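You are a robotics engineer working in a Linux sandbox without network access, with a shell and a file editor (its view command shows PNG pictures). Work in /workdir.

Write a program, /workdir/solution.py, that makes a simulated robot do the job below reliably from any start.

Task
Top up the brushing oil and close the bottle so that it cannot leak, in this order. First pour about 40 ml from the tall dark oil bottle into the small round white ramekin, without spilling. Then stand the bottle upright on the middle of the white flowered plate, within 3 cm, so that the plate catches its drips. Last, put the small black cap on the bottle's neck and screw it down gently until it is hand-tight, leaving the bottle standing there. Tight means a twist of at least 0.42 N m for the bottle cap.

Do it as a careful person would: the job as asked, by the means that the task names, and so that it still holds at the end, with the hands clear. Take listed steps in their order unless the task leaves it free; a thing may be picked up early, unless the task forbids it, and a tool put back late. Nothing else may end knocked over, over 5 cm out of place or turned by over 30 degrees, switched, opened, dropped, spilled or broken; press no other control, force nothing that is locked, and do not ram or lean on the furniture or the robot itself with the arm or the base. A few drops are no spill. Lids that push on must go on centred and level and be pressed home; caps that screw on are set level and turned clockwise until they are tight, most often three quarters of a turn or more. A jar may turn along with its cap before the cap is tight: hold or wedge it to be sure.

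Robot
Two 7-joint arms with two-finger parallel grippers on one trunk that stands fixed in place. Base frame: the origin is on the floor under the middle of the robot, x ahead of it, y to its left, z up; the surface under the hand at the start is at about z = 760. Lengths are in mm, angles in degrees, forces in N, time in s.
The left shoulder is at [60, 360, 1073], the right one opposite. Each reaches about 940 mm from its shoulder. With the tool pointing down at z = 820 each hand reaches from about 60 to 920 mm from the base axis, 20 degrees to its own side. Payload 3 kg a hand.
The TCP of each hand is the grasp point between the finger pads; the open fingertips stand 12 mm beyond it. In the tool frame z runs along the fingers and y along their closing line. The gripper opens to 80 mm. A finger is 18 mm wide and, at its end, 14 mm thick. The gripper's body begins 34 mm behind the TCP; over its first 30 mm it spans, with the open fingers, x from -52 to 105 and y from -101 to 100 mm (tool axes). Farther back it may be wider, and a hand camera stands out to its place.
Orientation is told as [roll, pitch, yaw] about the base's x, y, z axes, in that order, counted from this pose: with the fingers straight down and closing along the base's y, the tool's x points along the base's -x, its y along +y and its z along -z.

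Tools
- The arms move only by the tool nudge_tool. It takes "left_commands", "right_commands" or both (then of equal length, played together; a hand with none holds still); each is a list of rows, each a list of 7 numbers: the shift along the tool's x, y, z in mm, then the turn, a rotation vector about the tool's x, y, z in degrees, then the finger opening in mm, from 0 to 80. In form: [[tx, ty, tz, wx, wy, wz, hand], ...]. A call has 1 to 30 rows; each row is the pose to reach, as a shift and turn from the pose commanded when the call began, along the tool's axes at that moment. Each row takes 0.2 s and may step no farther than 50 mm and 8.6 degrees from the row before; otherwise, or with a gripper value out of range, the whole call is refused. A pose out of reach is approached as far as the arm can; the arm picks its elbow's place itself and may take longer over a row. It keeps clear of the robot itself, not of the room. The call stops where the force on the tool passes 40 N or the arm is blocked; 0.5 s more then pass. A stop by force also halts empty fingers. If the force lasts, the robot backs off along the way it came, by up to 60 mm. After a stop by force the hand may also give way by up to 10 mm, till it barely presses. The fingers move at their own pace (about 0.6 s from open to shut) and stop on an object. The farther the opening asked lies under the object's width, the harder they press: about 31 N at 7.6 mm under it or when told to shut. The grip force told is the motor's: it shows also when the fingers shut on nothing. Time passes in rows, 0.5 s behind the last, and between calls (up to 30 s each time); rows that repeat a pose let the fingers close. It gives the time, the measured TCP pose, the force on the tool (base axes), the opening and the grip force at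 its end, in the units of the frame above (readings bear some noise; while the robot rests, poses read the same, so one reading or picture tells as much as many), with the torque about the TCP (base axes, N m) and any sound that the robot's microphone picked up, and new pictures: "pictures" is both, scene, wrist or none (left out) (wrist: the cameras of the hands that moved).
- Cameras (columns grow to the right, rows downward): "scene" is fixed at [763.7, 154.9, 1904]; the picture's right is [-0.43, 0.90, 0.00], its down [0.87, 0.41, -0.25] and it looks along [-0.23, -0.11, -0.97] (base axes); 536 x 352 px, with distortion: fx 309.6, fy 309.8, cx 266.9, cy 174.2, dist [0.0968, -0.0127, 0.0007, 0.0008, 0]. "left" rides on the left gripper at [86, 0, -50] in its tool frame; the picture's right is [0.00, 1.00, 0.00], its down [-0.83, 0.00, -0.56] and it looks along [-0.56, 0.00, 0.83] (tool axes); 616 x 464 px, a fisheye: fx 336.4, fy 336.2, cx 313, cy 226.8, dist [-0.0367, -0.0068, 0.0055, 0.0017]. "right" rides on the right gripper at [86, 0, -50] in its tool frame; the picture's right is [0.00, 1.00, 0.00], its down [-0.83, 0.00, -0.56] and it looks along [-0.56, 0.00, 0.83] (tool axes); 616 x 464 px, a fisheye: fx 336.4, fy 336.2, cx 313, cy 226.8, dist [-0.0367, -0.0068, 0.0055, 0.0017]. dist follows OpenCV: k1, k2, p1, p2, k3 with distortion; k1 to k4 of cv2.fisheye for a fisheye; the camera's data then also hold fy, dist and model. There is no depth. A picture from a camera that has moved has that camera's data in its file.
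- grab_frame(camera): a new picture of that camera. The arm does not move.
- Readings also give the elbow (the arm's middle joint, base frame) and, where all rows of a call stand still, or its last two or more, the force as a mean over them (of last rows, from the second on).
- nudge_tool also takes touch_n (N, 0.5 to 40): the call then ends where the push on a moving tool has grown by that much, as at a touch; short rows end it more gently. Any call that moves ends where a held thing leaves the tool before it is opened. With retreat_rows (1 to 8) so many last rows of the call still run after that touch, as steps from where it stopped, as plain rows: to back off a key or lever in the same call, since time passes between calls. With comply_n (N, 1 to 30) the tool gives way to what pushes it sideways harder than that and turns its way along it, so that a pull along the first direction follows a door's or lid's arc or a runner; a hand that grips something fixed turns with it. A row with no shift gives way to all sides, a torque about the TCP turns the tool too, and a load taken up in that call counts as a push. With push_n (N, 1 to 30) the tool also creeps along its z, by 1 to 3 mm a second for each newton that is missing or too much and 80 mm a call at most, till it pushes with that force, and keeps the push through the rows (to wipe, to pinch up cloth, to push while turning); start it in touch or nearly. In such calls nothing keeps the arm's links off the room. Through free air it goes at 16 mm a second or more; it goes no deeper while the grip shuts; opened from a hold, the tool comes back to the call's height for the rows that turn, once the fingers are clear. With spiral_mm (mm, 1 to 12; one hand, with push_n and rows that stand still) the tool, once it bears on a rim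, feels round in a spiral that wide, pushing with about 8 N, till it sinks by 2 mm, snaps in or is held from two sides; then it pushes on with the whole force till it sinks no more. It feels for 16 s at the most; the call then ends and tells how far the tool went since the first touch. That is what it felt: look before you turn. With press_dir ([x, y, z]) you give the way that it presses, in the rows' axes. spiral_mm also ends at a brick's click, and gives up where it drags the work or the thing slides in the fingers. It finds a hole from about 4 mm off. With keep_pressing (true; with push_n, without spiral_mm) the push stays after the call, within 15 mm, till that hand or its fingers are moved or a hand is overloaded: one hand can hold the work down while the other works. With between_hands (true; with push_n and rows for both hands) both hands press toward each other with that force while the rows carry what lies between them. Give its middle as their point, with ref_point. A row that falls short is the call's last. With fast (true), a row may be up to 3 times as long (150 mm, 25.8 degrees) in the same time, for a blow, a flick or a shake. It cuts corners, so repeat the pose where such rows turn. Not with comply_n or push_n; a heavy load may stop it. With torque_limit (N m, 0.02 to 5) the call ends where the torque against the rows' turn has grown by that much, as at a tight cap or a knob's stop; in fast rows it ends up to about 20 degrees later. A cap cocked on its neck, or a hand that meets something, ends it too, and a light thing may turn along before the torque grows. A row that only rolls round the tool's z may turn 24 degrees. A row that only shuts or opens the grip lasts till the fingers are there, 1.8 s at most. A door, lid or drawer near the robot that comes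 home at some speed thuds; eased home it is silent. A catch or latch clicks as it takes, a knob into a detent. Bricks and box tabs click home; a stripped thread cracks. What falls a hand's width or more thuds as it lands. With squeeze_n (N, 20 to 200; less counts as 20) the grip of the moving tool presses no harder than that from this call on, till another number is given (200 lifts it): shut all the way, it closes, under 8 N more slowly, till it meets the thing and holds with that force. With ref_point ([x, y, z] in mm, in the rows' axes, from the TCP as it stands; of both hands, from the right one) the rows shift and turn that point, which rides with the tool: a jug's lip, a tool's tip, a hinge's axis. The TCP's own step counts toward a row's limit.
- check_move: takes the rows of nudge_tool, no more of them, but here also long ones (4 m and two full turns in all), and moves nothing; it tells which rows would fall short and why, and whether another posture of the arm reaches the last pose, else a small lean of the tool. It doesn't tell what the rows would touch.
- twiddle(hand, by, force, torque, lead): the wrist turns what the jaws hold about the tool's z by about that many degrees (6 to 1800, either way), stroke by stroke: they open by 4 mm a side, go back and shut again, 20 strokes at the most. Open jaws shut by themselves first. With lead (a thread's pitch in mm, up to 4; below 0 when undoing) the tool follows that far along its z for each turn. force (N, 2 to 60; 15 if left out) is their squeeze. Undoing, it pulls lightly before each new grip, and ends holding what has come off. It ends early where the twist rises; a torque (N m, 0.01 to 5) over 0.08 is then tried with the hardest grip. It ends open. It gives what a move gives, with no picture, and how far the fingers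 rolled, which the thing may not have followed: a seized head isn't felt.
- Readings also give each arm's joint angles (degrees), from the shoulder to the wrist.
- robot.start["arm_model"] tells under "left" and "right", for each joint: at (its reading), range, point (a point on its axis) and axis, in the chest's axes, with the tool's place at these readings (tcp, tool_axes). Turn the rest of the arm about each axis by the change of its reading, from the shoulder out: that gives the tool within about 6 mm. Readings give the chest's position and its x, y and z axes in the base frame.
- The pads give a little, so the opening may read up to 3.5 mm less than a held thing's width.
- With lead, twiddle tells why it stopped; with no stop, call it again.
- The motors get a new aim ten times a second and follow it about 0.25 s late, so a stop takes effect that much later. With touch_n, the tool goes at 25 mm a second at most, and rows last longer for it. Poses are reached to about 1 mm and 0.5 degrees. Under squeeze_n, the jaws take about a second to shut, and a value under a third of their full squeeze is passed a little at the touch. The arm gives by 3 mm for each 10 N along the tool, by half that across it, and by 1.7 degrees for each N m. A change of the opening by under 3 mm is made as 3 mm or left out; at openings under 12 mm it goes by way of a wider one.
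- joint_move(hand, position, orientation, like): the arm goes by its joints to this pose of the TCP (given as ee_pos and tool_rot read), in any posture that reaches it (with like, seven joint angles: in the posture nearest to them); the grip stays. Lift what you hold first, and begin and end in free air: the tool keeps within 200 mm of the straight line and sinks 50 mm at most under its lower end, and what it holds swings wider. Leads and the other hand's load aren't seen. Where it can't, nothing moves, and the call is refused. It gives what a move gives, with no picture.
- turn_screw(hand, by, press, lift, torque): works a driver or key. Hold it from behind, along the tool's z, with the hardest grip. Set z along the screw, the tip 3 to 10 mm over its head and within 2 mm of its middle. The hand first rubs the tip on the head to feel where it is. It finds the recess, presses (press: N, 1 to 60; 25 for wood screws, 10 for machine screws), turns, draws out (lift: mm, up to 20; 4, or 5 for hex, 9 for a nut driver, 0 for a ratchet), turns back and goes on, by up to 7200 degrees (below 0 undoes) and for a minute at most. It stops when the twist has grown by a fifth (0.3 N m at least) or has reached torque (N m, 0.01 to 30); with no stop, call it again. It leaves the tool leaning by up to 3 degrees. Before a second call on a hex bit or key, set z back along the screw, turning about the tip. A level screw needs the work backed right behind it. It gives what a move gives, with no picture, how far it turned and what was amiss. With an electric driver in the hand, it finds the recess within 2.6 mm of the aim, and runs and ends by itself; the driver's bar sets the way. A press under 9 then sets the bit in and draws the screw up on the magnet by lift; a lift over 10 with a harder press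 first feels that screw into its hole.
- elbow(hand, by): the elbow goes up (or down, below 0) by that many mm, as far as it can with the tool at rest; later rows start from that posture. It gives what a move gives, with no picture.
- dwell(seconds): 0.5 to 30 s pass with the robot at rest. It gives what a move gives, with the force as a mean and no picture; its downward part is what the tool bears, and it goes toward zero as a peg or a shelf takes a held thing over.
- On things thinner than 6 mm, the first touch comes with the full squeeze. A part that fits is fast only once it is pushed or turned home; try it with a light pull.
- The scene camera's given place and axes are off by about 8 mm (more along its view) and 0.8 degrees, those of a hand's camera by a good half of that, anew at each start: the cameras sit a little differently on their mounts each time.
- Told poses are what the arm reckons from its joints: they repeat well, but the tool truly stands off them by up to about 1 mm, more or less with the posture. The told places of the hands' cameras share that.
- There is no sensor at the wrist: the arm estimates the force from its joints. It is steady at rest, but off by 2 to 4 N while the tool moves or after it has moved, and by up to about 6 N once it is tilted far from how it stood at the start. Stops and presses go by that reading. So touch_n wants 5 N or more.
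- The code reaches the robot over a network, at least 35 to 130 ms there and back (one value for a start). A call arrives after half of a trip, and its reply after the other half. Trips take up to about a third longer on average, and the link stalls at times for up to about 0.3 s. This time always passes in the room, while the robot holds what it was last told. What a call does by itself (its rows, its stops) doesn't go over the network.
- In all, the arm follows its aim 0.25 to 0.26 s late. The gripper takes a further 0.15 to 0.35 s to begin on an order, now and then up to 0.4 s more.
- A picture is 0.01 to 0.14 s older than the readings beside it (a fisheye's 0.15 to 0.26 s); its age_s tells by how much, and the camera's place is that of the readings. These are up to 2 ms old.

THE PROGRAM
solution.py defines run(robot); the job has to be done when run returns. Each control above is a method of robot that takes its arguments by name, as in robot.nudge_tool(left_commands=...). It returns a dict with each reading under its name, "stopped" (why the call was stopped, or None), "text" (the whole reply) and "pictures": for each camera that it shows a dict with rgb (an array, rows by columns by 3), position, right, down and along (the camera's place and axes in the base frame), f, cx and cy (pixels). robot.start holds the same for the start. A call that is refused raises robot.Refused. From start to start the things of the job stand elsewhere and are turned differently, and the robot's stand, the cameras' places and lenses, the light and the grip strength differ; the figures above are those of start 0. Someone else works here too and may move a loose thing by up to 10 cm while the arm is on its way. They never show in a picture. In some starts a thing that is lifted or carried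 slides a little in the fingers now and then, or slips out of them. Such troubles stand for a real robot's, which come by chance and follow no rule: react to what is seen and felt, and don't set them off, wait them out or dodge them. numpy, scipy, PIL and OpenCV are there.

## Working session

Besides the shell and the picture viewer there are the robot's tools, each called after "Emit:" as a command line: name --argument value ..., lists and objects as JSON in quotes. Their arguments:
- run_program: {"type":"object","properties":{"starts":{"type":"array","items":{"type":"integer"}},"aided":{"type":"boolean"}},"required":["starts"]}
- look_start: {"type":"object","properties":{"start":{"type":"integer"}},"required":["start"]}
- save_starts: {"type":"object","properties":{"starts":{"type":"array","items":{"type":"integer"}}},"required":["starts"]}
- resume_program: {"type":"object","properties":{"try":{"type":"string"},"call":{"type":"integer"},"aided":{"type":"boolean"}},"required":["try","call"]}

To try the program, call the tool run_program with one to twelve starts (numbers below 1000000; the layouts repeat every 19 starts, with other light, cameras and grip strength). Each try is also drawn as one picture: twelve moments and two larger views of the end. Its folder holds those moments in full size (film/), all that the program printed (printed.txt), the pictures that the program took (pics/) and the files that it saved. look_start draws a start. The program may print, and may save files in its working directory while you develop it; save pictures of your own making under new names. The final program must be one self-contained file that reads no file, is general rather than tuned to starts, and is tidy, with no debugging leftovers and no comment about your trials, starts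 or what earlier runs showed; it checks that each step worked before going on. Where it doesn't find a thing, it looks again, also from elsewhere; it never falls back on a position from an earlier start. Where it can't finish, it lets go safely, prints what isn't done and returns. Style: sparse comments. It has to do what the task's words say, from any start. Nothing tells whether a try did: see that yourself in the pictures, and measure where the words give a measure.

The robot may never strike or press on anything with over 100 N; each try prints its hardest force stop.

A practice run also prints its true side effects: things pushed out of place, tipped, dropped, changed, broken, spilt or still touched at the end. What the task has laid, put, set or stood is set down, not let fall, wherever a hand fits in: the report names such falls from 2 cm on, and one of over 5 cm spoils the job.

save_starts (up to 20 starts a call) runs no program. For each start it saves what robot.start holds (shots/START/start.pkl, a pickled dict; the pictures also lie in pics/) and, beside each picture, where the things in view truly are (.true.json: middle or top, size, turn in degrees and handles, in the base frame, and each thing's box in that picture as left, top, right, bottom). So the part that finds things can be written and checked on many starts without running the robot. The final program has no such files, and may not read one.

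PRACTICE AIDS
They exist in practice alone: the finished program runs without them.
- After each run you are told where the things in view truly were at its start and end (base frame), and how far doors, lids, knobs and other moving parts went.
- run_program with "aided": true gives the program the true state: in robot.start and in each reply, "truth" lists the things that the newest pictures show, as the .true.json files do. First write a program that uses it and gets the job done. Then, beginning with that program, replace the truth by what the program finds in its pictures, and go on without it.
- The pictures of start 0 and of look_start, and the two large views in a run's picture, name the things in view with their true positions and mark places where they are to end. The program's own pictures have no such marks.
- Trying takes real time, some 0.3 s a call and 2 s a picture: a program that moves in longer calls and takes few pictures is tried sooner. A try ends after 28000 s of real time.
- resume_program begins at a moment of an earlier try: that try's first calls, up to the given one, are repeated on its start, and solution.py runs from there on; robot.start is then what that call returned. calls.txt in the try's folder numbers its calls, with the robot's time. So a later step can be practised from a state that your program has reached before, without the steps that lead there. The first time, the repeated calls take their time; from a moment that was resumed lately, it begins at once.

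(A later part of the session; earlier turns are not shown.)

Emit:
run_program --starts '[135,152,153,154,155,156,157,158,159,160,161,162]'

```text
start 135: the program ran to its end; ended at 385 s after 256 calls; force stops 0; side effects: none; picture: runs/030_start135/film.png
truly, at the start (base frame, mm): olive oil bottle middle [832.0, -59.0, 913.0], turned -128.0 degrees; oil dish middle [380.0, -202.0, 783.0], turned 36.0 degrees; plate top [606.0, 11.0, 765.0], turned -155.0 degrees
truly, at the end (base frame, mm): olive oil bottle middle [605.0, 12.0, 918.0], turned 30.0 degrees; oil dish middle [380.0, -202.0, 783.0], turned 36.0 degrees; bottle cap middle [605.0, 12.0, 1066.0], turned -125.0 degrees
Poured 39 ml.
The bottle stands 1 mm from the plate's middle.
The cap is tight at 0.60 N m after 366 degrees.
The bottle stands 3 mm from the plate's middle.
Done.
real 1243

start 152: the program ran to its end; ended at 288 s after 219 calls; force stops 0; side effects: none; picture: runs/030_start152/film.png
truly, at the start (base frame, mm): olive oil bottle middle [745.0, 185.0, 913.0], turned -22.0 degrees; oil dish middle [384.0, -246.0, 783.0], turned 65.0 degrees; plate top [385.0, 54.0, 765.0], turned -171.0 degrees
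truly, at the end (base frame, mm): olive oil bottle middle [386.0, 55.0, 918.0], turned 30.0 degrees; oil dish middle [384.0, -246.0, 783.0], turned 65.0 degrees; plate top [385.0, 54.0, 765.0], turned -171.0 degrees; bottle cap middle [386.0, 55.0, 1066.0], turned -59.0 degrees
truly, parts that move: oven power switch turns from 0 (shut) to 90 (open) degrees: 0 at the start, 0 to 0 on the way, 0 at the end
Poured 38 ml.
The bottle stands 1 mm from the plate's middle.
The cap is tight at 0.60 N m after 370 degrees.
The bottle stands 2 mm from the plate's middle.
Done.
real 1158

start 153: the program ran to its end; ended at 278 s after 209 calls; force stops 0; side effects: none; picture: runs/030_start153/film.png
truly, at the start (base frame, mm): olive oil bottle middle [811.0, -42.0, 913.0], turned 139.0 degrees; oil dish middle [440.0, -475.0, 783.0], turned 171.0 degrees; plate top [442.0, -88.0, 765.0], turned -10.0 degrees; mozzarella piece middle [614.0, -392.0, 805.0], turned -89.0 degrees; mozzarella piece middle [621.0, -363.0, 801.0], turned -56.0 degrees; mozzarella piece middle [582.0, -344.0, 794.0], turned -80.0 degrees; mozzarella piece middle [584.0, -369.0, 795.0], turned -87.0 degrees; square bowl middle [634.0, -335.0, 804.0], turned -90.0 degrees; mozzarella piece middle [638.0, -398.0, 798.0], turned -91.0 degrees; mozzarella piece middle [603.0, -342.0, 791.0], turned -92.0 degrees
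truly, at the end (base frame, mm): olive oil bottle middle [443.0, -84.0, 918.0], turned -105.0 degrees; oil dish middle [440.0, -475.0, 783.0], turned 172.0 degrees; plate top [442.0, -88.0, 765.0], turned -9.0 degrees; bottle cap middle [443.0, -84.0, 1066.0], turned -108.0 degrees; mozzarella piece middle [614.0, -392.0, 805.0], turned -89.0 degrees; mozzarella piece middle [621.0, -363.0, 801.0], turned -56.0 degrees; mozzarella piece middle [582.0, -344.0, 794.0], turned -80.0 degrees; mozzarella piece middle [584.0, -369.0, 795.0], turned -87.0 degrees; square bowl middle [634.0, -335.0, 804.0], turned -90.0 degrees; mozzarella piece middle [638.0, -398.0, 798.0], turned -91.0 degrees; mozzarella piece middle [603.0, -342.0, 791.0], turned -92.0 degrees
Poured 41 ml.
The bottle stands 1 mm from the plate's middle.
The cap is tight at 0.60 N m after 335 degrees.
The bottle stands 6 mm from the plate's middle.
Done.
real 1126

start 154: the program ran to its end; ended at 343 s after 243 calls; force stops 0; side effects: none; picture: runs/030_start154/film.png
truly, at the start (base frame, mm): olive oil bottle middle [832.0, -59.0, 913.0], turned -128.0 degrees; oil dish middle [380.0, -202.0, 783.0], turned 36.0 degrees; plate top [606.0, 11.0, 765.0], turned -155.0 degrees
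truly, at the end (base frame, mm): olive oil bottle middle [610.0, 12.0, 918.0], turned 30.0 degrees; oil dish middle [380.0, -202.0, 783.0], turned 36.0 degrees; plate top [606.0, 11.0, 765.0], turned -155.0 degrees; bottle cap middle [610.0, 12.0, 1066.0], turned -136.0 degrees; pepper mill middle [770.0, 190.0, 850.0], turned -90.0 degrees
truly, parts that move: oven power switch turns from 0 (shut) to 90 (open) degrees: 0 at the start, 0 to 0 on the way, 0 at the end
Poured 39 ml.
The bottle stands 2 mm from the plate's middle.
The cap is tight at 0.60 N m after 351 degrees.
The bottle stands 3 mm from the plate's middle.
Done.
real 1184

start 155: the program ran to its end; ended at 318 s after 219 calls; force stops 0; side effects: none; picture: runs/030_start155/film.png
truly, at the start (base frame, mm): olive oil bottle middle [761.0, -32.0, 913.0], turned 8.0 degrees; oil dish middle [228.0, -378.0, 783.0], turned 108.0 degrees; plate top [304.0, -152.0, 765.0], turned -9.0 degrees; pepper mill middle [720.0, 140.0, 850.0], turned -90.0 degrees
truly, at the end (base frame, mm): olive oil bottle middle [305.0, -149.0, 918.0], turned -180.0 degrees; oil dish middle [228.0, -378.0, 783.0], turned 108.0 degrees; bottle cap middle [305.0, -149.0, 1066.0], turned -46.0 degrees; pepper mill middle [720.0, 140.0, 850.0], turned -90.0 degrees
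truly, parts that move: oven power switch turns from 0 (shut) to 90 (open) degrees: 0 at the start, 0 to 0 on the way, 0 at the end
Poured 41 ml.
The bottle stands 1 mm from the plate's middle.
The cap is tight at 0.60 N m after 356 degrees.
The bottle stands 3 mm from the plate's middle.
Done.
real 1147

start 156: the program ran to its end; ended at 305 s after 213 calls; force stops 0; side effects: none; picture: runs/030_start156/film.png
truly, at the start (base frame, mm): olive oil bottle middle [735.0, -17.0, 913.0], turned -110.0 degrees; oil dish middle [311.0, -171.0, 783.0], turned 83.0 degrees; plate top [516.0, -37.0, 765.0], turned -100.0 degrees
truly, at the end (base frame, mm): olive oil bottle middle [520.0, -36.0, 918.0], turned 45.0 degrees; oil dish middle [311.0, -171.0, 783.0], turned 83.0 degrees; bottle cap middle [520.0, -36.0, 1066.0], turned 37.0 degrees
Poured 40 ml.
The bottle stands 2 mm from the plate's middle.
The cap is tight at 0.60 N m after 337 degrees.
The bottle stands 3 mm from the plate's middle.
Done.
real 1135

start 157: the program ran to its end; ended at 330 s after 223 calls; force stops 0; side effects: none; picture: runs/030_start157/film.png
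truly, at the start (base frame, mm): olive oil bottle middle [748.0, -31.0, 913.0], turned 23.0 degrees; oil dish middle [345.0, -260.0, 783.0], turned -157.0 degrees; plate top [412.0, 14.0, 765.0], turned 176.0 degrees; pepper mill middle [720.0, 190.0, 850.0], turned -90.0 degrees
truly, at the end (base frame, mm): olive oil bottle middle [417.0, 11.0, 918.0], turned 74.0 degrees; oil dish middle [345.0, -260.0, 783.0], turned -157.0 degrees; plate top [412.0, 14.0, 765.0], turned 176.0 degrees; bottle cap middle [417.0, 11.0, 1066.0], turned 14.0 degrees
Poured 41 ml.
The bottle stands 3 mm from the plate's middle.
The cap is tight at 0.60 N m after 350 degrees.
The bottle stands 6 mm from the plate's middle.
Done.
real 1063

start 158: the program ran to its end; ended at 328 s after 227 calls; force stops 0; side effects: none; picture: runs/030_start158/film.png
truly, at the start (base frame, mm): olive oil bottle middle [828.0, 52.0, 913.0], turned 111.0 degrees; oil dish middle [336.0, -211.0, 783.0], turned -105.0 degrees; plate top [628.0, 92.0, 765.0], turned -91.0 degrees
truly, at the end (base frame, mm): olive oil bottle middle [627.0, 89.0, 918.0], turned 121.0 degrees; oil dish middle [336.0, -211.0, 783.0], turned -105.0 degrees; plate top [628.0, 92.0, 765.0], turned -91.0 degrees; bottle cap middle [627.0, 89.0, 1066.0], turned -84.0 degrees
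Poured 39 ml.
The bottle stands 1 mm from the plate's middle.
The cap is tight at 0.60 N m after 348 degrees.
The bottle stands 2 mm from the plate's middle.
Done.
real 1089

start 159: the program ran to its end; ended at 374 s after 239 calls; force stops 0; side effects: none; picture: runs/030_start159/film.png
truly, at the start (base frame, mm): olive oil bottle middle [717.0, -12.0, 913.0], turned 69.0 degrees; oil dish middle [356.0, -272.0, 783.0], turned -60.0 degrees; plate top [533.0, 7.0, 765.0], turned 3.0 degrees
truly, at the end (base frame, mm): olive oil bottle middle [535.0, 7.0, 918.0], turned 45.0 degrees; oil dish middle [356.0, -272.0, 783.0], turned -60.0 degrees; plate top [533.0, 7.0, 765.0], turned 3.0 degrees; bottle cap middle [535.0, 7.0, 1066.0], turned -7.0 degrees
Poured 41 ml.
The bottle stands 2 mm from the plate's middle.
The cap is tight at 0.60 N m after 371 degrees.
The bottle stands 1 mm from the plate's middle.
Done.
real 1188

start 160: the program ran to its end; ended at 291 s after 216 calls; force stops 0; side effects: none; picture: runs/030_start160/film.png
truly, at the start (base frame, mm): olive oil bottle middle [873.0, -68.0, 913.0], turned -44.0 degrees; oil dish middle [334.0, -337.0, 783.0], turned 130.0 degrees; plate top [372.0, -63.0, 765.0], turned -97.0 degrees; pepper mill middle [820.0, 190.0, 850.0], turned -90.0 degrees; mozzarella piece middle [634.0, -319.0, 795.0], turned -87.0 degrees; mozzarella piece middle [632.0, -294.0, 794.0], turned -80.0 degrees; mozzarella piece middle [664.0, -342.0, 805.0], turned -89.0 degrees; mozzarella piece middle [671.0, -313.0, 801.0], turned -56.0 degrees; flour spoon middle [725.0, 260.0, 769.0], turned -87.0 degrees
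truly, at the end (base frame, mm): olive oil bottle middle [375.0, -68.0, 918.0], turned -135.0 degrees; oil dish middle [334.0, -337.0, 783.0], turned 130.0 degrees; plate top [372.0, -63.0, 765.0], turned -97.0 degrees; bottle cap middle [375.0, -68.0, 1066.0], turned -108.0 degrees; pepper mill middle [820.0, 190.0, 850.0], turned -90.0 degrees; mozzarella piece middle [634.0, -319.0, 795.0], turned -87.0 degrees; mozzarella piece middle [632.0, -294.0, 794.0], turned -80.0 degrees; mozzarella piece middle [664.0, -342.0, 805.0], turned -89.0 degrees; mozzarella piece middle [671.0, -313.0, 801.0], turned -56.0 degrees; flour spoon middle [725.0, 260.0, 769.0], turned -87.0 degrees
Poured 42 ml.
The bottle stands 1 mm from the plate's middle.
The cap is tight at 0.60 N m after 350 degrees.
The bottle stands 6 mm from the plate's middle.
Done.
real 1175

start 161: the program ran to its end; ended at 499 s after 292 calls; force stops 0; side effects: oil bottle/cap tipped; picture: runs/030_start161/film.png
truly, at the start (base frame, mm): olive oil bottle middle [773.0, -65.0, 913.0], turned 21.0 degrees; oil dish middle [370.0, -117.0, 783.0], turned -163.0 degrees; plate top [598.0, -28.0, 765.0], turned 84.0 degrees; mozzarella piece middle [621.0, -363.0, 801.0], turned -56.0 degrees; mozzarella piece middle [582.0, -344.0, 794.0], turned -80.0 degrees; square bowl middle [634.0, -335.0, 804.0], turned -90.0 degrees
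truly, at the end (base frame, mm): olive oil bottle middle [595.0, -32.0, 918.0], turned 15.0 degrees; oil dish middle [370.0, -117.0, 783.0], turned -163.0 degrees; mozzarella piece middle [621.0, -363.0, 801.0], turned -56.0 degrees; mozzarella piece middle [582.0, -344.0, 794.0], turned -80.0 degrees; square bowl middle [634.0, -335.0, 804.0], turned -90.0 degrees
Poured 41 ml.
The bottle stands 5 mm from the plate's middle.
Setback in the step 'screw the cap on': the cap slipped from the fingers.
Setback in the step 'screw the cap on': the cap is out of reach.
Setback in the step 'screw the cap on': the cap is out of reach.
Setback in the step 'screw the cap on': the cap is out of reach.
Setback in the step 'screw the cap on': the cap is out of reach.
Setback in the step 'screw the cap on': the cap is out of reach.
Setback in the step 'screw the cap on': the cap is out of reach.
Setback in the step 'screw the cap on': the cap is out of reach.
Setback in the step 'screw the cap on': the cap is out of reach.
Setback in the step 'screw the cap on': the cap is out of reach.
Setback in the step 'screw the cap on': the cap is out of reach.
Not done: screw the cap on.
real 1309

start 162: the program ran to its end; ended at 562 s after 524 calls; force stops 0; side effects: none; picture: runs/030_start162/film.png
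truly, at the start (base frame, mm): olive oil bottle middle [840.0, -42.0, 913.0], turned -166.0 degrees; oil dish middle [386.0, -412.0, 783.0], turned 13.0 degrees; plate top [485.0, 25.0, 765.0], turned -74.0 degrees; mozzarella piece middle [614.0, -342.0, 805.0], turned -89.0 degrees; mozzarella piece middle [621.0, -313.0, 801.0], turned -56.0 degrees; mozzarella piece middle [584.0, -319.0, 795.0], turned -87.0 degrees; mozzarella piece middle [582.0, -294.0, 794.0], turned -80.0 degrees
truly, at the end (base frame, mm): olive oil bottle middle [487.0, 25.0, 918.0], turned -120.0 degrees; oil dish middle [386.0, -412.0, 783.0], turned 13.0 degrees; plate top [485.0, 25.0, 765.0], turned -74.0 degrees; bottle cap middle [487.0, 25.0, 1066.0], turned -103.0 degrees; mozzarella piece middle [614.0, -342.0, 805.0], turned -89.0 degrees; mozzarella piece middle [621.0, -313.0, 801.0], turned -56.0 degrees; mozzarella piece middle [584.0, -319.0, 795.0], turned -87.0 degrees; mozzarella piece middle [582.0, -294.0, 794.0], turned -80.0 degrees
Setback in the step 'pour the oil': only 41 ml were poured.
The bottle stands 0 mm from the plate's middle.
The cap is tight at 0.60 N m after 346 degrees.
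The bottle stands 3 mm from the plate's middle.
Done.
real 1657
```

```bash
cd /workdir && ls runs/030_start161 && grep -v "  tip" runs/030_start161/debug.txt | cut -c1-170 | tail -n 70
```

```text
calls.txt
debug.txt
film
film.png
log.pkl
pics
printed.txt
solution.py
[78]   held [139.4   3.8  -3.6   0.3   1.2] [0.86] 125
[80]   held [139.    4.   -3.6   0.5   0.2] [0.87] 128
[82]   held [138.    4.   -3.6   0.2   0.2] [0.8, 0.79] 117
[84]   held [138.6   4.2  -3.6   0.6   0. ] [0.79, 0.33] 118
[86]   held [138.5   4.6  -3.6   0.6   0. ] [0.73, 0.3] 102
[88]   held [138.4   4.4  -3.6   0.4   0.2] [0.85, 0.24] 117
[90]   held [138.6   4.5  -3.6   0.5  -0.1] [0.77, 0.22] 112
[92]   held [138.7   4.5  -3.6   0.5  -0. ] [0.78, 0.32] 114
[94]   held [138.7   4.6  -3.6   0.6  -0.6] [0.79, 0.22] 115
[96]   held [138.2   4.2  -3.6   0.4  -0.7] [0.78, 0.78] 111
[98]   held [138.5   4.8  -3.6   0.7  -0.6] [0.77, 0.36] 109
[100]   held [138.5   5.3  -3.6   0.5  -0.2] [0.8, 0.58] 113
[102]   held [138.8   4.8  -3.6   0.6  -0.9] [0.79, 0.62] 112
[104]   held [138.7   5.   -3.6   0.3  -0. ] [0.77, 0.48] 113
[106]   held [138.8   4.8  -3.6   0.5  -0.3] [0.79, 0.8] 112
[108]   held [138.6   4.8  -3.6   0.4  -0.3] [0.77, 0.66] 108
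[110]   held [138.6   4.8  -3.6   0.4  -0.7] [0.8, 0.36] 114
[112]   held [138.5   4.9  -3.6   0.4  -0.3] [0.81, 0.33] 112
[114]   held [138.7   4.9  -3.6   0.4  -0.2] [0.81, 0.64] 120
[116]   held [138.5   5.   -3.6   0.4  -0.4] [0.83, 0.31] 117
[118]   held [138.6   4.8  -3.6   0.4  -0.3] [0.74, 0.41] 105
[120]   held [138.6   4.7  -3.6   0.6  -2.9] [0.77, 0.55] 112
[122]   held [138.6   5.   -3.6   0.4  -0.7] [0.78, 0.82] 113
[124]   held [138.6   5.   -3.6   0.4  -1.5] [0.79, 0.8] 114
[126]   held [138.1   5.   -3.6   0.5  -1.7] [0.77, 0.65] 114
[128]   held [138.4   5.   -3.6   0.4  -1.4] [0.78, 0.77] 116
[133] Poured 41 ml.
[133]   plan 3 3 0.06 [ 599.1  -28.7 1043.    15.     0.     0. ]
[143]   held [137.9   5.1   0.8   0.5   1.1] [0.97] 178
[143]   note plate (array([600.4, -28.4]), 1.0, 64)
[145]   held [138.1   5.6   1.   -0.1  -0.2] [0.9] 164
[145]   note plate (array([600.7, -28. ]), 0.98, 61)
[147]   set down bottle stopped in row 7 (left hand): the force on the tool changed by as much as was asked; the c [600.5 -28.4 922.1]
[150]   note bottle (array([596.5, -30.5]), 0.98, 197)
[150] The bottle stands 5 mm from the plate's middle.
[163]   hollow 0.01 263
[163]   note cap (array([800.7,  30.6]), 1.0, 65)
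[163]   steady option left 14.901427860261776 0.07 2.54 3.81
[163]   steady option left -75.09857213973822 0.08 2.54 4.37
[167]   cap plan right 3.24 [ 0.   0.  18.8] [800.7  30.6 960.  -90.    0.    0. ] [ 850.7  -28.   760.  -110.     0.     0. ] [0. 0. 1.]
[168]   hollow 0.03 320
[168]   note cap (array([800.1,  32.9]), 1.0, 62)
[170]   hollow 0.04 209
[170]   note cap (array([800.7,  30.9]), 1.0, 62)
[172]   hollow 0.05 157
[172]   note cap (array([801. ,  30.8]), 1.0, 62)
[175] Setback in the step 'screw the cap on': the cap slipped from the fingers.
[186]   hollow 0.28 366
[186]   note cap (array([821.1, 104.7]), 1.0, 63)
[190]   note cap (array([820.7, 102.6]), 1.0, 67)
[190] Setback in the step 'screw the cap on': the cap is out of reach.
[201]   note cap (array([821., 105.]), 1.0, 67)
[201] Setback in the step 'screw the cap on': the cap is out of reach.
[212]   note cap (array([820.8, 103.6]), 1.0, 67)
[212] Setback in the step 'screw the cap on': the cap is out of reach.
[224]   note cap (array([821.5, 104.2]), 1.0, 66)
[224] Setback in the step 'screw the cap on': the cap is out of reach.
[235]   note cap (array([821.2, 104.6]), 1.0, 67)
[235] Setback in the step 'screw the cap on': the cap is out of reach.
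[245]   note cap (array([820.9, 104.7]), 1.0, 67)
[245] Setback in the step 'screw the cap on': the cap is out of reach.
[256]   note cap (array([821.5, 103.9]), 1.0, 66)
[256] Setback in the step 'screw the cap on': the cap is out of reach.
[266]   note cap (array([821. , 104.7]), 1.0, 67)
[266] Setback in the step 'screw the cap on': the cap is out of reach.
[276]   note cap (array([820.4, 103.4]), 1.0, 65)
[276] Setback in the step 'screw the cap on': the cap is out of reach.
[286]   note cap (array([821.3, 103.6]), 1.0, 66)
[286] Setback in the step 'screw the cap on': the cap is out of reach.
[292] Not done: screw the cap on.
```

View /workdir/runs/030_start161/film.png

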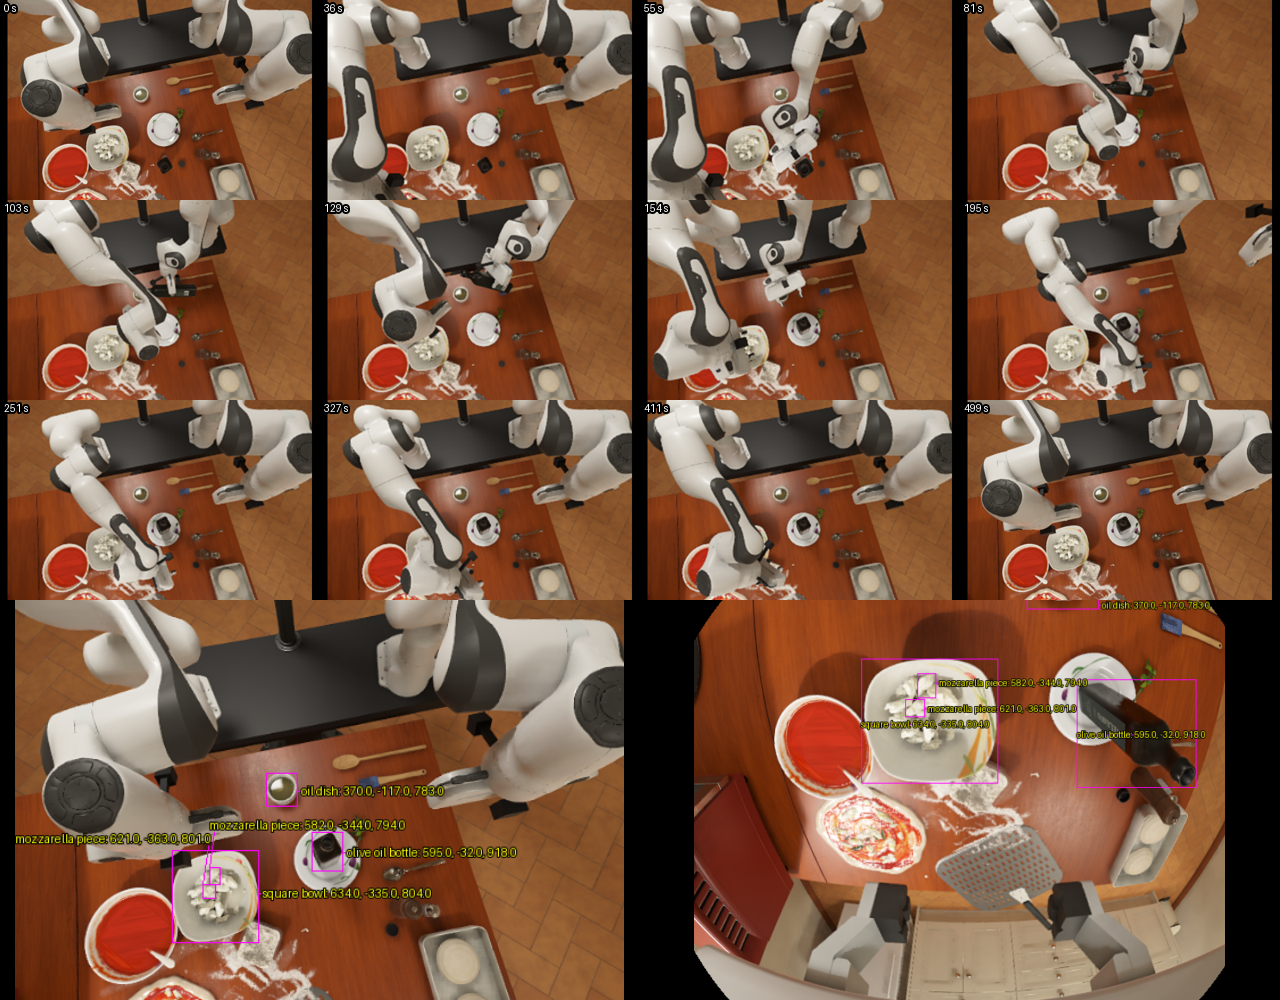

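```bash
cd /workdir && grep -v "  tip\|held" runs/030_start161/debug.txt | cut -c1-170 | head -n 24; echo; ls dev | tr '\n' ' '; echo; grep -v "  tip\|held" runs/030_start162/debug.txt | cut -c1-150 | sed -n 12,70p
```

```text
[14]   note bottle (array([774.8, -66.2,  23.9]), 0.84, 872)
[14]   note plate (array([600.2, -28.9]), 0.94, 415)
[14]   note ramekin (array([ 372.3, -117.8]), 0.95, 337)
[14]   note bottle (array([774.7, -65.5,  23.4]), 0.98, 1008)
[14]   note plate (array([599.2, -28.6]), 1.0, 443)
[14]   note ramekin (array([ 371.6, -117.8]), 0.95, 339)
[14]   note bottle (array([774.8, -65.4,  23.1]), 0.98, 1007)
[14]   note plate (array([599.1, -28.7]), 1.0, 443)
[14]   note ramekin (array([ 371.5, -117.9]), 0.95, 338)
[14]   hollow -0.0 596
[14]   note cap (array([800.2,  30.6]), 0.76, 202)
[14]   note mill (array([771. , 140.3]), 0.81, 639)
[14]   free cap 1.4033099668773759
[16]   grasp left 134.0 [774.8 -65.4 913.   23.1   0.    0. ] 1.89
[24]   note bottle (array([775.1, -65. ]), 0.87, 372)
[27]   note bottle (array([775.2, -64.1]), 0.88, 351)
[30]   note bottle (array([774.8, -64.4]), 0.84, 282)
[33]   note bottle (array([774.5, -64.6]), 0.83, 270)
[35]   note bottle (array([774.5, -63.5]), 0.88, 156)
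[40]   plan 5 5 1.82 [ 399.4   40.1  867.3 -100.    98.    40. ]
[52]   note ramekin (array([ 372.7, -116.5]), 0.95, 60)
[55]   note ramekin (array([ 372.1, -116.6]), 0.95, 60)
[74]   slid
[133] Poured 41 ml.

build.sh dump.py e1.py e10.py e11.py e2.py e3.py e30.py e31.py e32.py e4.py e40.py e41.py e42.py e43.py e44.py e45.py e46.py e47.py e48.py e49.py e5.py e6.py e7.py e8.py e9.py ed.py fake.py kin0.py lib0.py lint.py logger.py mont.py off.py prep.py rep.py shifts.py short.sh sim.py slips.py t1.py t10.py t11.py t12.py t13.py t14.py t14b.py t15.py t16.py t2.py t20.py t21.py t22.py t23.py t24.py t25.py t26.py t27.py t28.py t29.py t3.py t30.py t31.py t32.py t33.py t34.py t35.py t36.py t37.py t38.py t39.py t4.py t40.py t41.py t42.py t43.py t44.py t45.py t46.py t47.py t48.py t49.py t5.py t50.py t51.py t52.py t6.py t7.py t8.py t9.py truemoves.py walls.py 
[14]   note mill (array([772.1, 190.8]), 0.84, 672)
[14]   free cap 0.40609757503569077
[16]   grasp left 134.0 [842.7 -42.7 913.   14.7   0.    0. ] 1.6
[25]   note bottle (array([841.8, -41.6]), 0.9, 377)
[28]   note bottle (array([841.7, -41.6]), 0.92, 366)
[31]   note bottle (array([841.8, -41.6]), 0.91, 305)
[34]   note bottle (array([841.4, -41.4]), 0.92, 292)
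[36]   note bottle (array([840.7, -41.4]), 0.92, 145)
[41]   plan 5 5 1.14 [ 359.2 -254.2  867.3  -80.    98.     0. ]
[49]   note ramekin (array([ 382.1, -410. ]), 0.7, 45)
[52]   note ramekin (array([ 381.8, -410.5]), 0.72, 46)
[80]   plan 5 5 1.06 [ 353.9 -252.4  867.3  -80.    98.     0. ]
[86]   note ramekin (array([ 382.8, -412.8]), 0.7, 45)
[89]   note ramekin (array([ 381.4, -410.6]), 0.68, 43)
[119]   plan 5 5 1.05 [ 353.5 -252.5  867.3  -80.    98.     0. ]
[125]   note ramekin (array([ 382.1, -411. ]), 0.81, 52)
[128]   note ramekin (array([ 382. , -410.6]), 0.73, 47)
[156]   plan 5 5 1.05 [ 354.1 -252.5  867.3  -80.    98.     0. ]
[162]   note ramekin (array([ 381.7, -410.4]), 0.7, 45)
[165]   note ramekin (array([ 381.6, -410.5]), 0.72, 46)
[189]   plan 5 5 1.05 [ 353.7 -252.4  867.3  -80.    98.     0. ]
[195]   note ramekin (array([ 383.4, -411.2]), 0.83, 53)
[198]   note ramekin (array([ 381.1, -410.6]), 0.66, 42)
[224]   plan 5 5 1.05 [ 353.2 -252.5  867.3  -80.    98.     0. ]
[230]   note ramekin (array([ 381.5, -411.7]), 0.62, 40)
[233]   note ramekin (array([ 381.5, -410.8]), 0.67, 43)
[267]   plan 5 5 1.05 [ 353.6 -252.7  867.3  -80.    98.     0. ]
[273]   note ramekin (array([ 382.1, -410.6]), 0.78, 50)
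[276]   note ramekin (array([ 381.5, -410.8]), 0.67, 43)
[302]   plan 5 5 1.05 [ 353.6 -252.7  867.3  -80.    98.     0. ]
[308]   note ramekin (array([ 381.7, -410.9]), 0.75, 48)
[311]   note ramekin (array([ 380.9, -410.5]), 0.66, 42)
[395] Setback in the step 'pour the oil': only 41 ml were poured.
[395]   plan 2 1 0.12 [ 840.9  -42.  1038.    15.     0.     0. ]
[400]   set down bottle stopped in row 6 (left hand): the force on the tool changed by as much as was asked; the c [842.8 -43.1 911.9]
[409]   grasp left 134.0 [842.8 -43.1 913.   15.1   0.    0. ] 0.54
[418]   note bottle (array([844. , -40.4]), 0.98, 412)
[421]   note bottle (array([843.9, -39.1]), 0.94, 379)
[424]   note bottle (array([844. , -38.9]), 0.93, 314)
[427]   note bottle (array([843.6, -39.2]), 0.93, 296)
[429]   note bottle (array([842.9, -38.8]), 0.92, 145)
[434]   plan 3 3 0.09 [ 486.8   24.1 1043.    60.     0.     0. ]
[443]   note plate (array([484. ,  27.1]), 0.98, 62)
[445]   note plate (array([486.2,  25.1]), 0.89, 55)
[447]   set down bottle stopped in row 10 (left hand): the force on the tool changed by as much as was asked; the  [485.7  25.7 916.2]
[450]   note bottle (array([486.2,  25.4]), 0.73, 144)
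[450] The bottle stands 0 mm from the plate's middle.
[464]   hollow 0.0 256
[464]   note cap (array([800.5,  80.5]), 1.0, 65)
[464]   steady option right 149.97364164707886 0.09 1.06 1000.09
[464]   steady option right -30.026358352921136 0.33 1.06 2.29
[467]   grasp right 188.0 [486.2  25.4 918.  -30.    0.    0. ] 0.33
[475]   note bottle (array([488.2,  25.7]), 0.89, 342)
[478]   note bottle (array([488.3,  25.3]), 0.9, 393)
[481]   note bottle (array([488.2,  24.6]), 0.93, 357)
[484]   note bottle (array([487.9,  24.9]), 0.95, 287)
[486]   note bottle (array([487.1,  22.3]), 0.96, 172)
[488]   note plate (array([486.1,  25. ]), 0.85, 53)
[491]   cap plan left 1.91 [ 0.   0.  15.8] [800.5  80.5 960.  -40.    0.    0. ] [ 488.3   24.3 1061.   -80.     0.     0. ] [0. 0. 1.]
```

```bash
cd /workdir && cat src/f_routes.py && sed -n 1,110p src/e_rig.py
```

```text
# ---------------------------------------------------------------- holds and routes

# The bottle's state is that of its middle, the cap's that of its foot.
MIDDLE = BOTTLE_HEIGHT / 2
BOTTLE_BALLS = np.array([(0, 0, z - MIDDLE, 36 if z < 230 else 17) for z in (25, 70, 115, 160, 205, 258, 292)])
KNUCKLE_BALLS = np.array([(0, y, -26, 12) for y in (-44, 44)], float)
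BOTTLE_LIFT, OVER_CAP, OVER_NECK, SEAT_DEPTH = 125.0, 200.0, 360.0, 10.0
CAP_LEANS = np.array([0, 10, -10, 18, -18, 26, -24, 34, 40, 46])
MEETING = np.array([520.0, 0.0, TABLE + 440])
POUR_TILTS, SAFE_TILT = np.array([66.0, 74.0, 82.0, 90.0, 98.0]), 48.0
GRIP_LEAN, FIRST_TURN = 6.0, 100.0
WAY_OUT = ((0, 45), (15, 80), (80, 130))


def at_bottle(height, lean=GRIP_LEAN, shape=NO_BALLS):
    return Hold((-4, 0, height - MIDDLE), turn("y", lean) @ sideways(0), shape)


def at_cap(lean):
    return Hold((0, 0, 15 + abs(lean) / 12), downward(0, lean), fingers=KNUCKLE_BALLS)


def on_cap(lean, side):
    """One tip of the wide open fingers stands on the cap."""
    R, tip = downward(0, lean), (-5 * np.sign(lean), 47 * side, 12)
    return Hold(CAP_HEIGHT * UP - R @ tip, R, fingers=KNUCKLE_BALLS * (1, 1.3, 1, 1))


CAP_HOLDS = [(at_cap(lean), abs(lean) / 100) for lean in CAP_LEANS]
TIP_HOLDS = [(on_cap(lean, side), abs(lean) / 100) for lean in (-24, -12, 12, 26, 40) for side in (-1, 1)]
# A low grip is near the balance point. The steadying one is as high as leaves room for the cap.
CARRY_HOLDS = [(at_bottle(134), 0.0), (at_bottle(147), 0.7)]
STEADY = at_bottle(188, 0)


def upright(p, heading):
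    return np.r_[p, heading, 0, 0]


def raised(state, by, back=0.0):
    return state + np.r_[by * UP - back * toward(state[3]), 0, 0, 0]


def turned(state, by):
    return state + np.array([0, 0, 0, by, 0, 0])


def no_legs(*_):
    return []


def single(*moves):
    """One route only: moves (up, back) from where it begins."""
    return lambda state: [([state] + [raised(state, *move) for move in moves], 0.0)]


def approach(state):
    """From above the bottle's top, down beside it, and in."""
    return [raised(state, up, back) for up, back in ((240, 130), *WAY_OUT[::-1], (0, 0))]


def pour_states(clutter, azimuth, spin):
    """The mouth stays just short of the ramekin's middle, as low as the bottle's body allows."""
    axes = Rotation.from_euler("ZY", [(azimuth, tilt) for tilt in POUR_TILTS], degrees=True).apply(UP)
    mouths = clutter.places["ramekin"] - 9 * toward(azimuth) + (RIM_HEIGHT + np.arange(40, 260, 4.0))[:, None] * UP
    middles = mouths[:, None] - MIDDLE * axes
    balls = middles[:, :, None] + BOTTLE_BALLS[:, 2:3] * axes[:, None]
    radii = np.broadcast_to(BOTTLE_BALLS[:, 3:], (*balls.shape[:-1], 1))
    lowest = np.argmax(clutter.gap(np.concatenate([balls, radii], -1), ["bottle"]) > 18, axis=0)
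    return np.array([np.r_[middles[k, i], azimuth, POUR_TILTS[i], spin] for i, k in enumerate(lowest)])


def above_ramekin(pour):
    return np.r_[at_height(pour[0], max(pour[0, 2], TABLE + BOTTLE_LIFT + 130)), pour[0, 3], SAFE_TILT, pour[0, 5]]


def crossings(state, goal):
    """Ways over the dishes to a goal, as (halfway state, whole turns added to the goal, price)."""
    for turns in range(-720, 721, 360):
        if abs((goal - state)[[3, 5]].sum() + turns) < 215:
            for tilt, up in ((SAFE_TILT / 2, 10), (SAFE_TILT - 5, 10), (SAFE_TILT / 2, 150)):
                halfway = raised((state + turned(goal, turns)) / 2, up)
                halfway[4] = tilt
                yield halfway, turns, up / 1000


def to_ramekin(clutter):
    pours = [pour_states(clutter, azimuth, spin) for azimuth in range(-180, 180, 20) for spin in (-40, 0, 40)]

    def routes(state):
        for pour in pours:
            awkward = (pour[-2, 2] - TABLE - RIM_HEIGHT - 40) / 40 + abs(pour[0, 5]) / 400
            for halfway, turns, price in crossings(state, above_ramekin(pour)):
                yield [state, halfway, *turned([above_ramekin(pour), *pour], turns)], price + awkward
    return routes


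def tilt_back(clutter):
    def routes(state):
        pour = pour_states(clutter, state[3], state[5])
        yield [*pour[::-1], above_ramekin(pour)], 0.0
    return routes


def bottle_over(foot):
    def routes(state):
        for heading in range(-180, 180, 15):
            goal = upright(foot + (MIDDLE + BOTTLE_LIFT) * UP, heading)
            for halfway, turns, price in crossings(state, goal):
                yield [state, halfway, turned(goal, turns)], price
    return routes


def standing_legs(foot, hold):
    empty = Hold(hold.offset, hold.R)
    return [Leg(bottle_over(foot), hold, ["bottle"]), Leg(single((-BOTTLE_LIFT, 0)), empty, ["bottle"]),
            Leg(single(*WAY_OUT), empty, ["bottle"])]


def cap_ways(state, spot, heights, tip=0.0):
    """Straight up, across at one of the heights over the table while turning, and straight down."""
    for change, height in itertools.product(range(-180, 181, 20), heights):
        goal = np.r_[spot, state[3] + state[5] + change, tip, 0]
        yield ([state, raised(state, TABLE + height - state[2]), raised(goal, TABLE + height - goal[2]), goal],
               abs(change) / 800 + (height - heights[0]) / 800)


def cap_onto(spot):
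    return lambda state: cap_ways(state, spot, [OVER_NECK])


def cap_drawn(clutter):
    """Along the table to where there is more room, and up."""
    def routes(state):
        for end in ring(state[:3], 70, range(0, 360, 30)):
            low = np.c_[np.linspace(state[:3], end, 4)[1:] + 25 * UP, [CAP_RADIUS] * 3]
            if clutter.gap(low[None], ["cap"])[0] > 0:
                room = clutter.gap(np.r_[end + 110 * UP, 0][None, None], ["cap"])[0]
                goal = upright(end, state[3])
                yield [state, goal, raised(goal, OVER_CAP)], norm(end - MEETING) / 200 - room / 50
    return routes


def cap_held_out(hand):
    """Up, and on to between the arms, with its lower end toward the other hand."""
    def routes(state):
        for aside, change in itertools.product((75, 90, 105), range(-180, 181, 30)):
            azimuth = aside if hand == "left" else -aside
            first = np.r_[state[:3], azimuth, 0, state[3] - azimuth]
            yield [first, raised(first, OVER_NECK), np.r_[MEETING, azimuth, 90, first[5] + change]], abs(change) / 800
    return routes


def first_turn(state):
    for back in range(-120, 241, 20):
        yield [state, turned(state, back), turned(state, back - FIRST_TURN)], abs(back) / 2000


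def from_aside(heading, best):
    """A price on a camera's azimuth that is least where it lies that many degrees to either side of the heading."""
    return lambda azimuths: ((abs(wrap(azimuths - heading)) - best) / 75) ** 2


# ---------------------------------------------------------------- planning and moving

class Hold:
    """How a tool sits on a thing. A thing's state is its place and its (azimuth, tilt, spin)."""

    def __init__(self, offset, R, shape=NO_BALLS, fingers=FINGER_BALLS):
        self.offset, self.R, self.shape, self.fingers = np.array(offset, float), R, shape, fingers
        self.balls = np.r_[fingers, np.c_[(shape[:, :3] - offset) @ R, shape[:, 3]]]

    def tool(self, states):
        states = np.asarray(states, float)
        R = Rotation.from_euler("ZYZ", states[..., 3:], degrees=True).as_matrix()
        return states[..., :3] + R @ self.offset, R @ self.R

    def thing(self, p, R):
        return p - R @ self.R.T @ self.offset, R @ self.R.T

    def state(self, p, R):
        place, axes = self.thing(p, R)
        if axes[2, 2] > 0.996:
            return np.r_[place, bearing(axes[:, 0]), 0, 0]
        return np.r_[place, Rotation.from_matrix(axes).as_euler("ZYZ", degrees=True)]

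    def refitted(self, p, R, place, axes):
        """The same hold, with the tool at (p, R) and the thing at (place, axes)."""
        return Hold((p - place) @ axes, axes.T @ R, self.shape, self.fingers)


# A leg's routes(state) lists (waypoint states, price), each with the same number of waypoints.
# Its judge(postures) adds a price for the arm's joints at the waypoints.
Leg = namedtuple("Leg", "routes hold skip others judge", defaults=((), NO_BALLS, lambda postures: 0.0))
Plan = namedtuple("Plan", "cost joints state routes paths")
HOPELESS = 1000.0


class Rig:
    def __init__(self, robot):
        self.robot, self.now, self.clutter, self.knocks = robot, robot.start, None, 0
        self.arms = {hand: Arm(robot.start, hand) for hand in HANDS}
        self.aims = {hand: self.pose(hand) for hand in HANDS}
        self.openings = dict.fromkeys(HANDS, 80.0)
        self.random = np.random.default_rng(0)
        self.mounts = {hand: np.zeros(6) for hand in HANDS}
        self.first_views = {hand: self.look(hand) for hand in HANDS}
        columns = [(*(arm.shoulder - down * UP), 92) for arm in self.arms.values() for down in range(0, 400, 100)]
        mast = [(-90, 0, z, 70) for z in range(800, 1600, 100)]
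        self.body = {hand: np.array([*columns, *mast, self.balls(OTHER[hand])[0]]) for hand in HANDS}

    def pose(self, hand):
        return tool_pose(self.now, hand)

    def joints(self, hand):
        return np.array(self.now[f"{hand}_joint angles"], float)

    def width(self, hand):
        return self.now[f"{hand}_gripper_width"]

    def force(self, hand):
        return np.array(self.now[f"{hand}_contact_force"], float)

    def balls(self, hand, carried=FINGER_BALLS):
        return self.arms[hand].balls(self.joints(hand), carried)[0]

    def look(self, hand):
        picture = self.robot.grab_frame(camera=hand)["pictures"][hand]
        return View(hand, picture, self.mounts[hand], self.now, self.balls(OTHER[hand]))

    def strain(self, hand, q, carried=FINGER_BALLS, others=NO_BALLS, skip=()):
        """Near 0 for a posture with room all round, 1 or more where it touches something or a joint's end."""
        balls = self.arms[hand].balls(q, carried)
        gaps = [self.clutter.gap(balls, skip), gap_between(balls[:, 6:], self.body[hand]),
                gap_between(balls, others) - 8, 2 * self.arms[hand].margin(q) - 2]
        return np.exp(-np.maximum(gaps, -80) / 12).sum(0) + np.maximum(1 - gaps[0] / 5, 0)

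    def follow(self, hand, q, routes, leg):
        """Rates many routes at once. Gives their costs, the joints along them and the joints at their waypoints."""
        steps = np.diff(routes, axis=1)
        counts = np.maximum(norm(steps[..., :3]) / 50, norm(steps[..., 3:]) / 15).max(0).astype(int) + 1
        path, worst, total = [q], np.zeros(len(q)), np.zeros(len(q))
        for i, count in enumerate(counts):
            for share in np.arange(1, count + 1) / count:
                live, q = np.flatnonzero(worst < 1.6), q.copy()
                if len(live):
                    poses = leg.hold.tool(routes[live, i] + share * steps[live, i])
                    q[live], error = self.arms[hand].solve(q[live], *poses)
                    strain = self.strain(hand, q[live], leg.hold.balls, leg.others, leg.skip) + (error / 4) ** 2
                    worst[live] = np.maximum(worst[live], strain)
                    total[live] += strain / counts.sum() + 2e-5 * norm(q[live] - path[-1][live]) ** 2
                path.append(q)
        paths = np.stack(path, 1)
        return np.where(worst < 1.6, worst + total, HOPELESS), paths, paths[:, counts.cumsum()]

    def plan(self, hand, starts, legs, keep=8):
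        """The best chain of routes from any of the starts (price, joints, state), or None."""
        plans = [Plan(price, q, state, (), ()) for price, q, state in starts]
        for leg in legs:
            options = [(plan, np.array(route), price) for plan in plans for route, price in leg.routes(plan.state)]
            if not options:
                return None
            befores, routes, prices = zip(*options)
            joints = np.array([plan.joints for plan in befores])
            costs, paths, postures = self.follow(hand, joints, np.array(routes), leg)
            costs += np.add([plan.cost for plan in befores], prices)
            order = np.argsort(costs)
            distinct = order[np.sort(np.unique(np.round(paths[order, -1] / 10), axis=0, return_index=True)[1])]
            plans = []
            for i in distinct[:6 * keep]:
                if costs[i] < (plans[-1].cost if len(plans) == keep else HOPELESS):
                    cost = costs[i] + leg.judge(postures[i])
                    if cost < HOPELESS:
```

```bash
cd /workdir && grep "  tip" runs/030_start162/debug.txt | awk '{printf "%s %s:%s/%s/%s  ", $1,$3,$5,$6,$7; if (NR%6==0) printf "\n"}' | cut -c1-220; echo; ls runs/030_start162/pics | sed -n '1,400p' | grep png | tr '\n' ' ' | cut -c1-1500
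```

```text
[55] 68.0:0.0/15.43/0.62  [57] 69.8:-0.3/15.28/0.66  [59] 71.6:0.2/15.43/0.59  [61] 73.4:0.3/15.46/0.59  [63] 75.05:0.7/15.59/0.56  [65] 76.52:-0.5/15.3/0.64  
[67] 77.83:0.3/15.48/0.58  [69] 79.0:-0.7/15.25/0.64  [71] 80.04:0.3/15.48/0.66  [73] 80.97:0.5/15.52/0.64  [75] 81.8:0.7/15.58/0.66  [77] 82.53:1.2/15.68/0.61  
[92] 68.0:1.2/14.78/0.66  [94] 69.8:1.3/14.86/0.64  [96] 71.6:0.9/14.73/0.62  [98] 73.4:1.9/15.02/0.64  [100] 75.05:1.4/14.92/0.67  [102] 76.51:1.1/14.85/0.64  
[104] 77.82:1.1/14.86/0.64  [106] 78.99:1.4/14.91/0.66  [108] 80.03:0.8/14.79/0.64  [110] 80.95:1.1/14.86/0.59  [112] 81.78:1.3/14.89/0.59  [114] 82.51:1.4/14.92/0.61  
[116] 83.17:1.4/14.92/0.61  [131] 68.0:1.4/15.18/0.7  [133] 69.8:1.4/15.18/0.67  [135] 71.6:1.1/15.07/0.69  [137] 73.4:1.3/15.12/0.67  [139] 75.05:1.4/15.14/0.67  
[141] 76.51:1.0/15.04/0.69  [143] 77.82:1.5/15.14/0.66  [145] 78.99:0.9/15.0/0.72  [147] 80.03:1.2/15.08/0.64  [149] 80.95:-0.5/14.69/0.72  [151] 81.79:1.1/15.04/0.69  
[153] 82.52:1.8/15.2/0.61  [168] 68.0:1.8/15.23/0.7  [170] 69.8:2.0/15.32/0.68  [172] 71.6:0.8/14.94/0.65  [174] 73.4:1.3/15.04/0.63  [176] 75.05:1.6/15.08/0.63  
[178] 76.51:0.6/14.8/0.69  [180] 77.82:1.7/15.04/0.68  [182] 78.99:1.8/15.08/0.67  [184] 80.02:2.5/15.24/0.7  [186] 80.94:2.8/15.3/0.7  [201] 68.0:2.8/14.85/0.66  
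[203] 69.8:2.9/14.9/0.64  [205] 71.6:2.7/14.84/0.64  [207] 73.4:2.3/14.71/0.62  [209] 75.05:2.7/14.79/0.64  [211] 76.51:3.3/14.94/0.67  [213] 77.82:3.8/15.06/0.62  
[215] 78.97:2.8/14.83/0.69  [217] 80.01:3.7/15.03/0.67  [219] 80.93:2.4/14.76/0.66  [221] 81.75:3.3/14.95/0.56  [236] 68.0:3.3/14.85/0.62  [238] 69.8:3.6/15.01/0.64  
[240] 71.6:2.7/14.72/0.61  [242] 73.4:2.4/14.6/0.66  [244] 75.05:3.3/14.79/0.66  [246] 76.51:2.8/14.66/0.64  [248] 77.82:2.8/14.67/0.66  [250] 78.98:3.8/14.89/0.61  
[252] 80.01:2.1/14.49/0.66  [254] 80.93:3.7/14.86/0.7  [256] 81.75:3.8/14.88/0.66  [258] 82.47:3.2/14.76/0.61  [260] 83.12:2.4/14.58/0.62  [262] 83.7:2.3/14.55/0.66  
[264] 84.22:3.6/14.84/0.64  [279] 68.0:3.6/14.8/0.67  [281] 69.8:3.9/14.93/0.66  [283] 71.6:3.6/14.85/0.66  [285] 73.4:3.6/14.86/0.62  [287] 75.05:3.9/14.94/0.66  
[289] 76.51:4.2/15.03/0.66  [291] 77.81:4.2/15.03/0.66  [293] 78.97:3.8/14.95/0.67  [295] 80.0:3.7/14.93/0.72  [297] 80.92:3.7/14.92/0.72  [299] 81.73:3.9/14.97/0.62  
[314] 68.0:3.9/14.92/0.62  [316] 69.8:4.3/15.08/0.66  [318] 71.6:4.1/15.05/0.64  [320] 73.4:4.2/15.1/0.66  [322] 75.05:2.7/14.69/0.66  [324] 76.51:4.1/15.0/0.66  
[326] 77.81:3.1/14.8/0.64  [328] 78.97:3.8/14.94/0.66  [330] 80.0:4.2/15.02/0.67  [332] 80.92:3.4/14.86/0.64  [334] 81.74:3.3/14.83/0.6  [336] 82.47:3.3/14.82/0.58  
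[338] 83.11:3.5/14.87/0.54  [340] 83.69:2.3/14.61/0.57  [342] 84.21:2.9/14.74/0.52  [344] 84.69:3.1/14.78/0.59  [346] 85.17:3.7/14.92/0.56  [348] 85.65:3.6/14.89/0.58  
[350] 86.13:3.8/14.94/0.59  [352] 86.6:3.3/14.84/0.59  [354] 87.08:3.3/14.84/0.52  [356] 87.56:3.0/14.76/0.53  [358] 88.04:4.0/15.0/0.57  [360] 88.52:5.9/15.41/0.55  
[362] 88.72:8.9/16.1/0.56  [364] 88.82:14.1/17.28/0.53  [366] 88.74:17.6/18.06/0.56  [368] 88.58:21.2/18.88/0.54  [370] 88.51:24.6/19.66/0.54  [372] 88.47:27.7/20.35/0.59  
[374] 88.42:30.2/20.93/0.54  [376] 88.35:32.2/21.37/0.6  [378] 88.3:33.4/21.65/0.55  [380] 88.31:33.0/21.56/0.55  [382] 88.46:34.3/21.85/0.52  [384] 88.62:34.3/21.84/0.52  
[386] 88.75:35.2/22.06/0.55  [388] 88.89:36.3/22.3/0.54  [390] 88.98:37.4/22.56/0.56  [392] 89.06:39.7/23.07/0.52  [394] 82.06:40.5/23.26/0.62  

000_left.png 000_right.png 000_scene.png 001_left.png 002_right.png 004_left.png 007_left.png 009_left.png 011_right.png 014_right.png 016_right.png 029_left.png 030_right.png 032_left.png 033_right.png 036_left.png 037_right.png 039_left.png 040_right.png 042_right.png 046_right.png 048_right.png 059_right.png 061_right.png 062_right.png 063_right.png 065_right.png 067_right.png 070_right.png 072_right.png 074_right.png 076_right.png 078_right.png 080_right.png 083_right.png 085_right.png 087_right.png 089_right.png 091_right.png 100_right.png 103_right.png 104_right.png 105_right.png 107_right.png 109_right.png 111_right.png 113_right.png 115_right.png 118_right.png 120_right.png 122_right.png 124_right.png 126_right.png 128_right.png 130_right.png 133_right.png 135_right.png 144_right.png 146_right.png 147_right.png 148_right.png 150_right.png 152_right.png 154_right.png 156_right.png 159_right.png 161_right.png 163_right.png 165_right.png 167_right.png 169_right.png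 171_right.png 173_right.png 175_right.png 184_right.png 186_right.png 187_right.png 188_right.png 190_right.png 192_right.png 194_right.png 196_right.png 198_right.png 200_right.png 203_right.png 205_right.png 207_right.png 209_right.png 211_right.png 219_right.png 221_right.png 222_right.png 224_right.png 226_right.png 228_right.png 230_right.png 232_right.png 234_right.png 236_right.png 238_right.png 240_right.png 242_right.png 244_right.png 247_right.png 249_right.png 257_right.png 259_right.png 260_right.p
```

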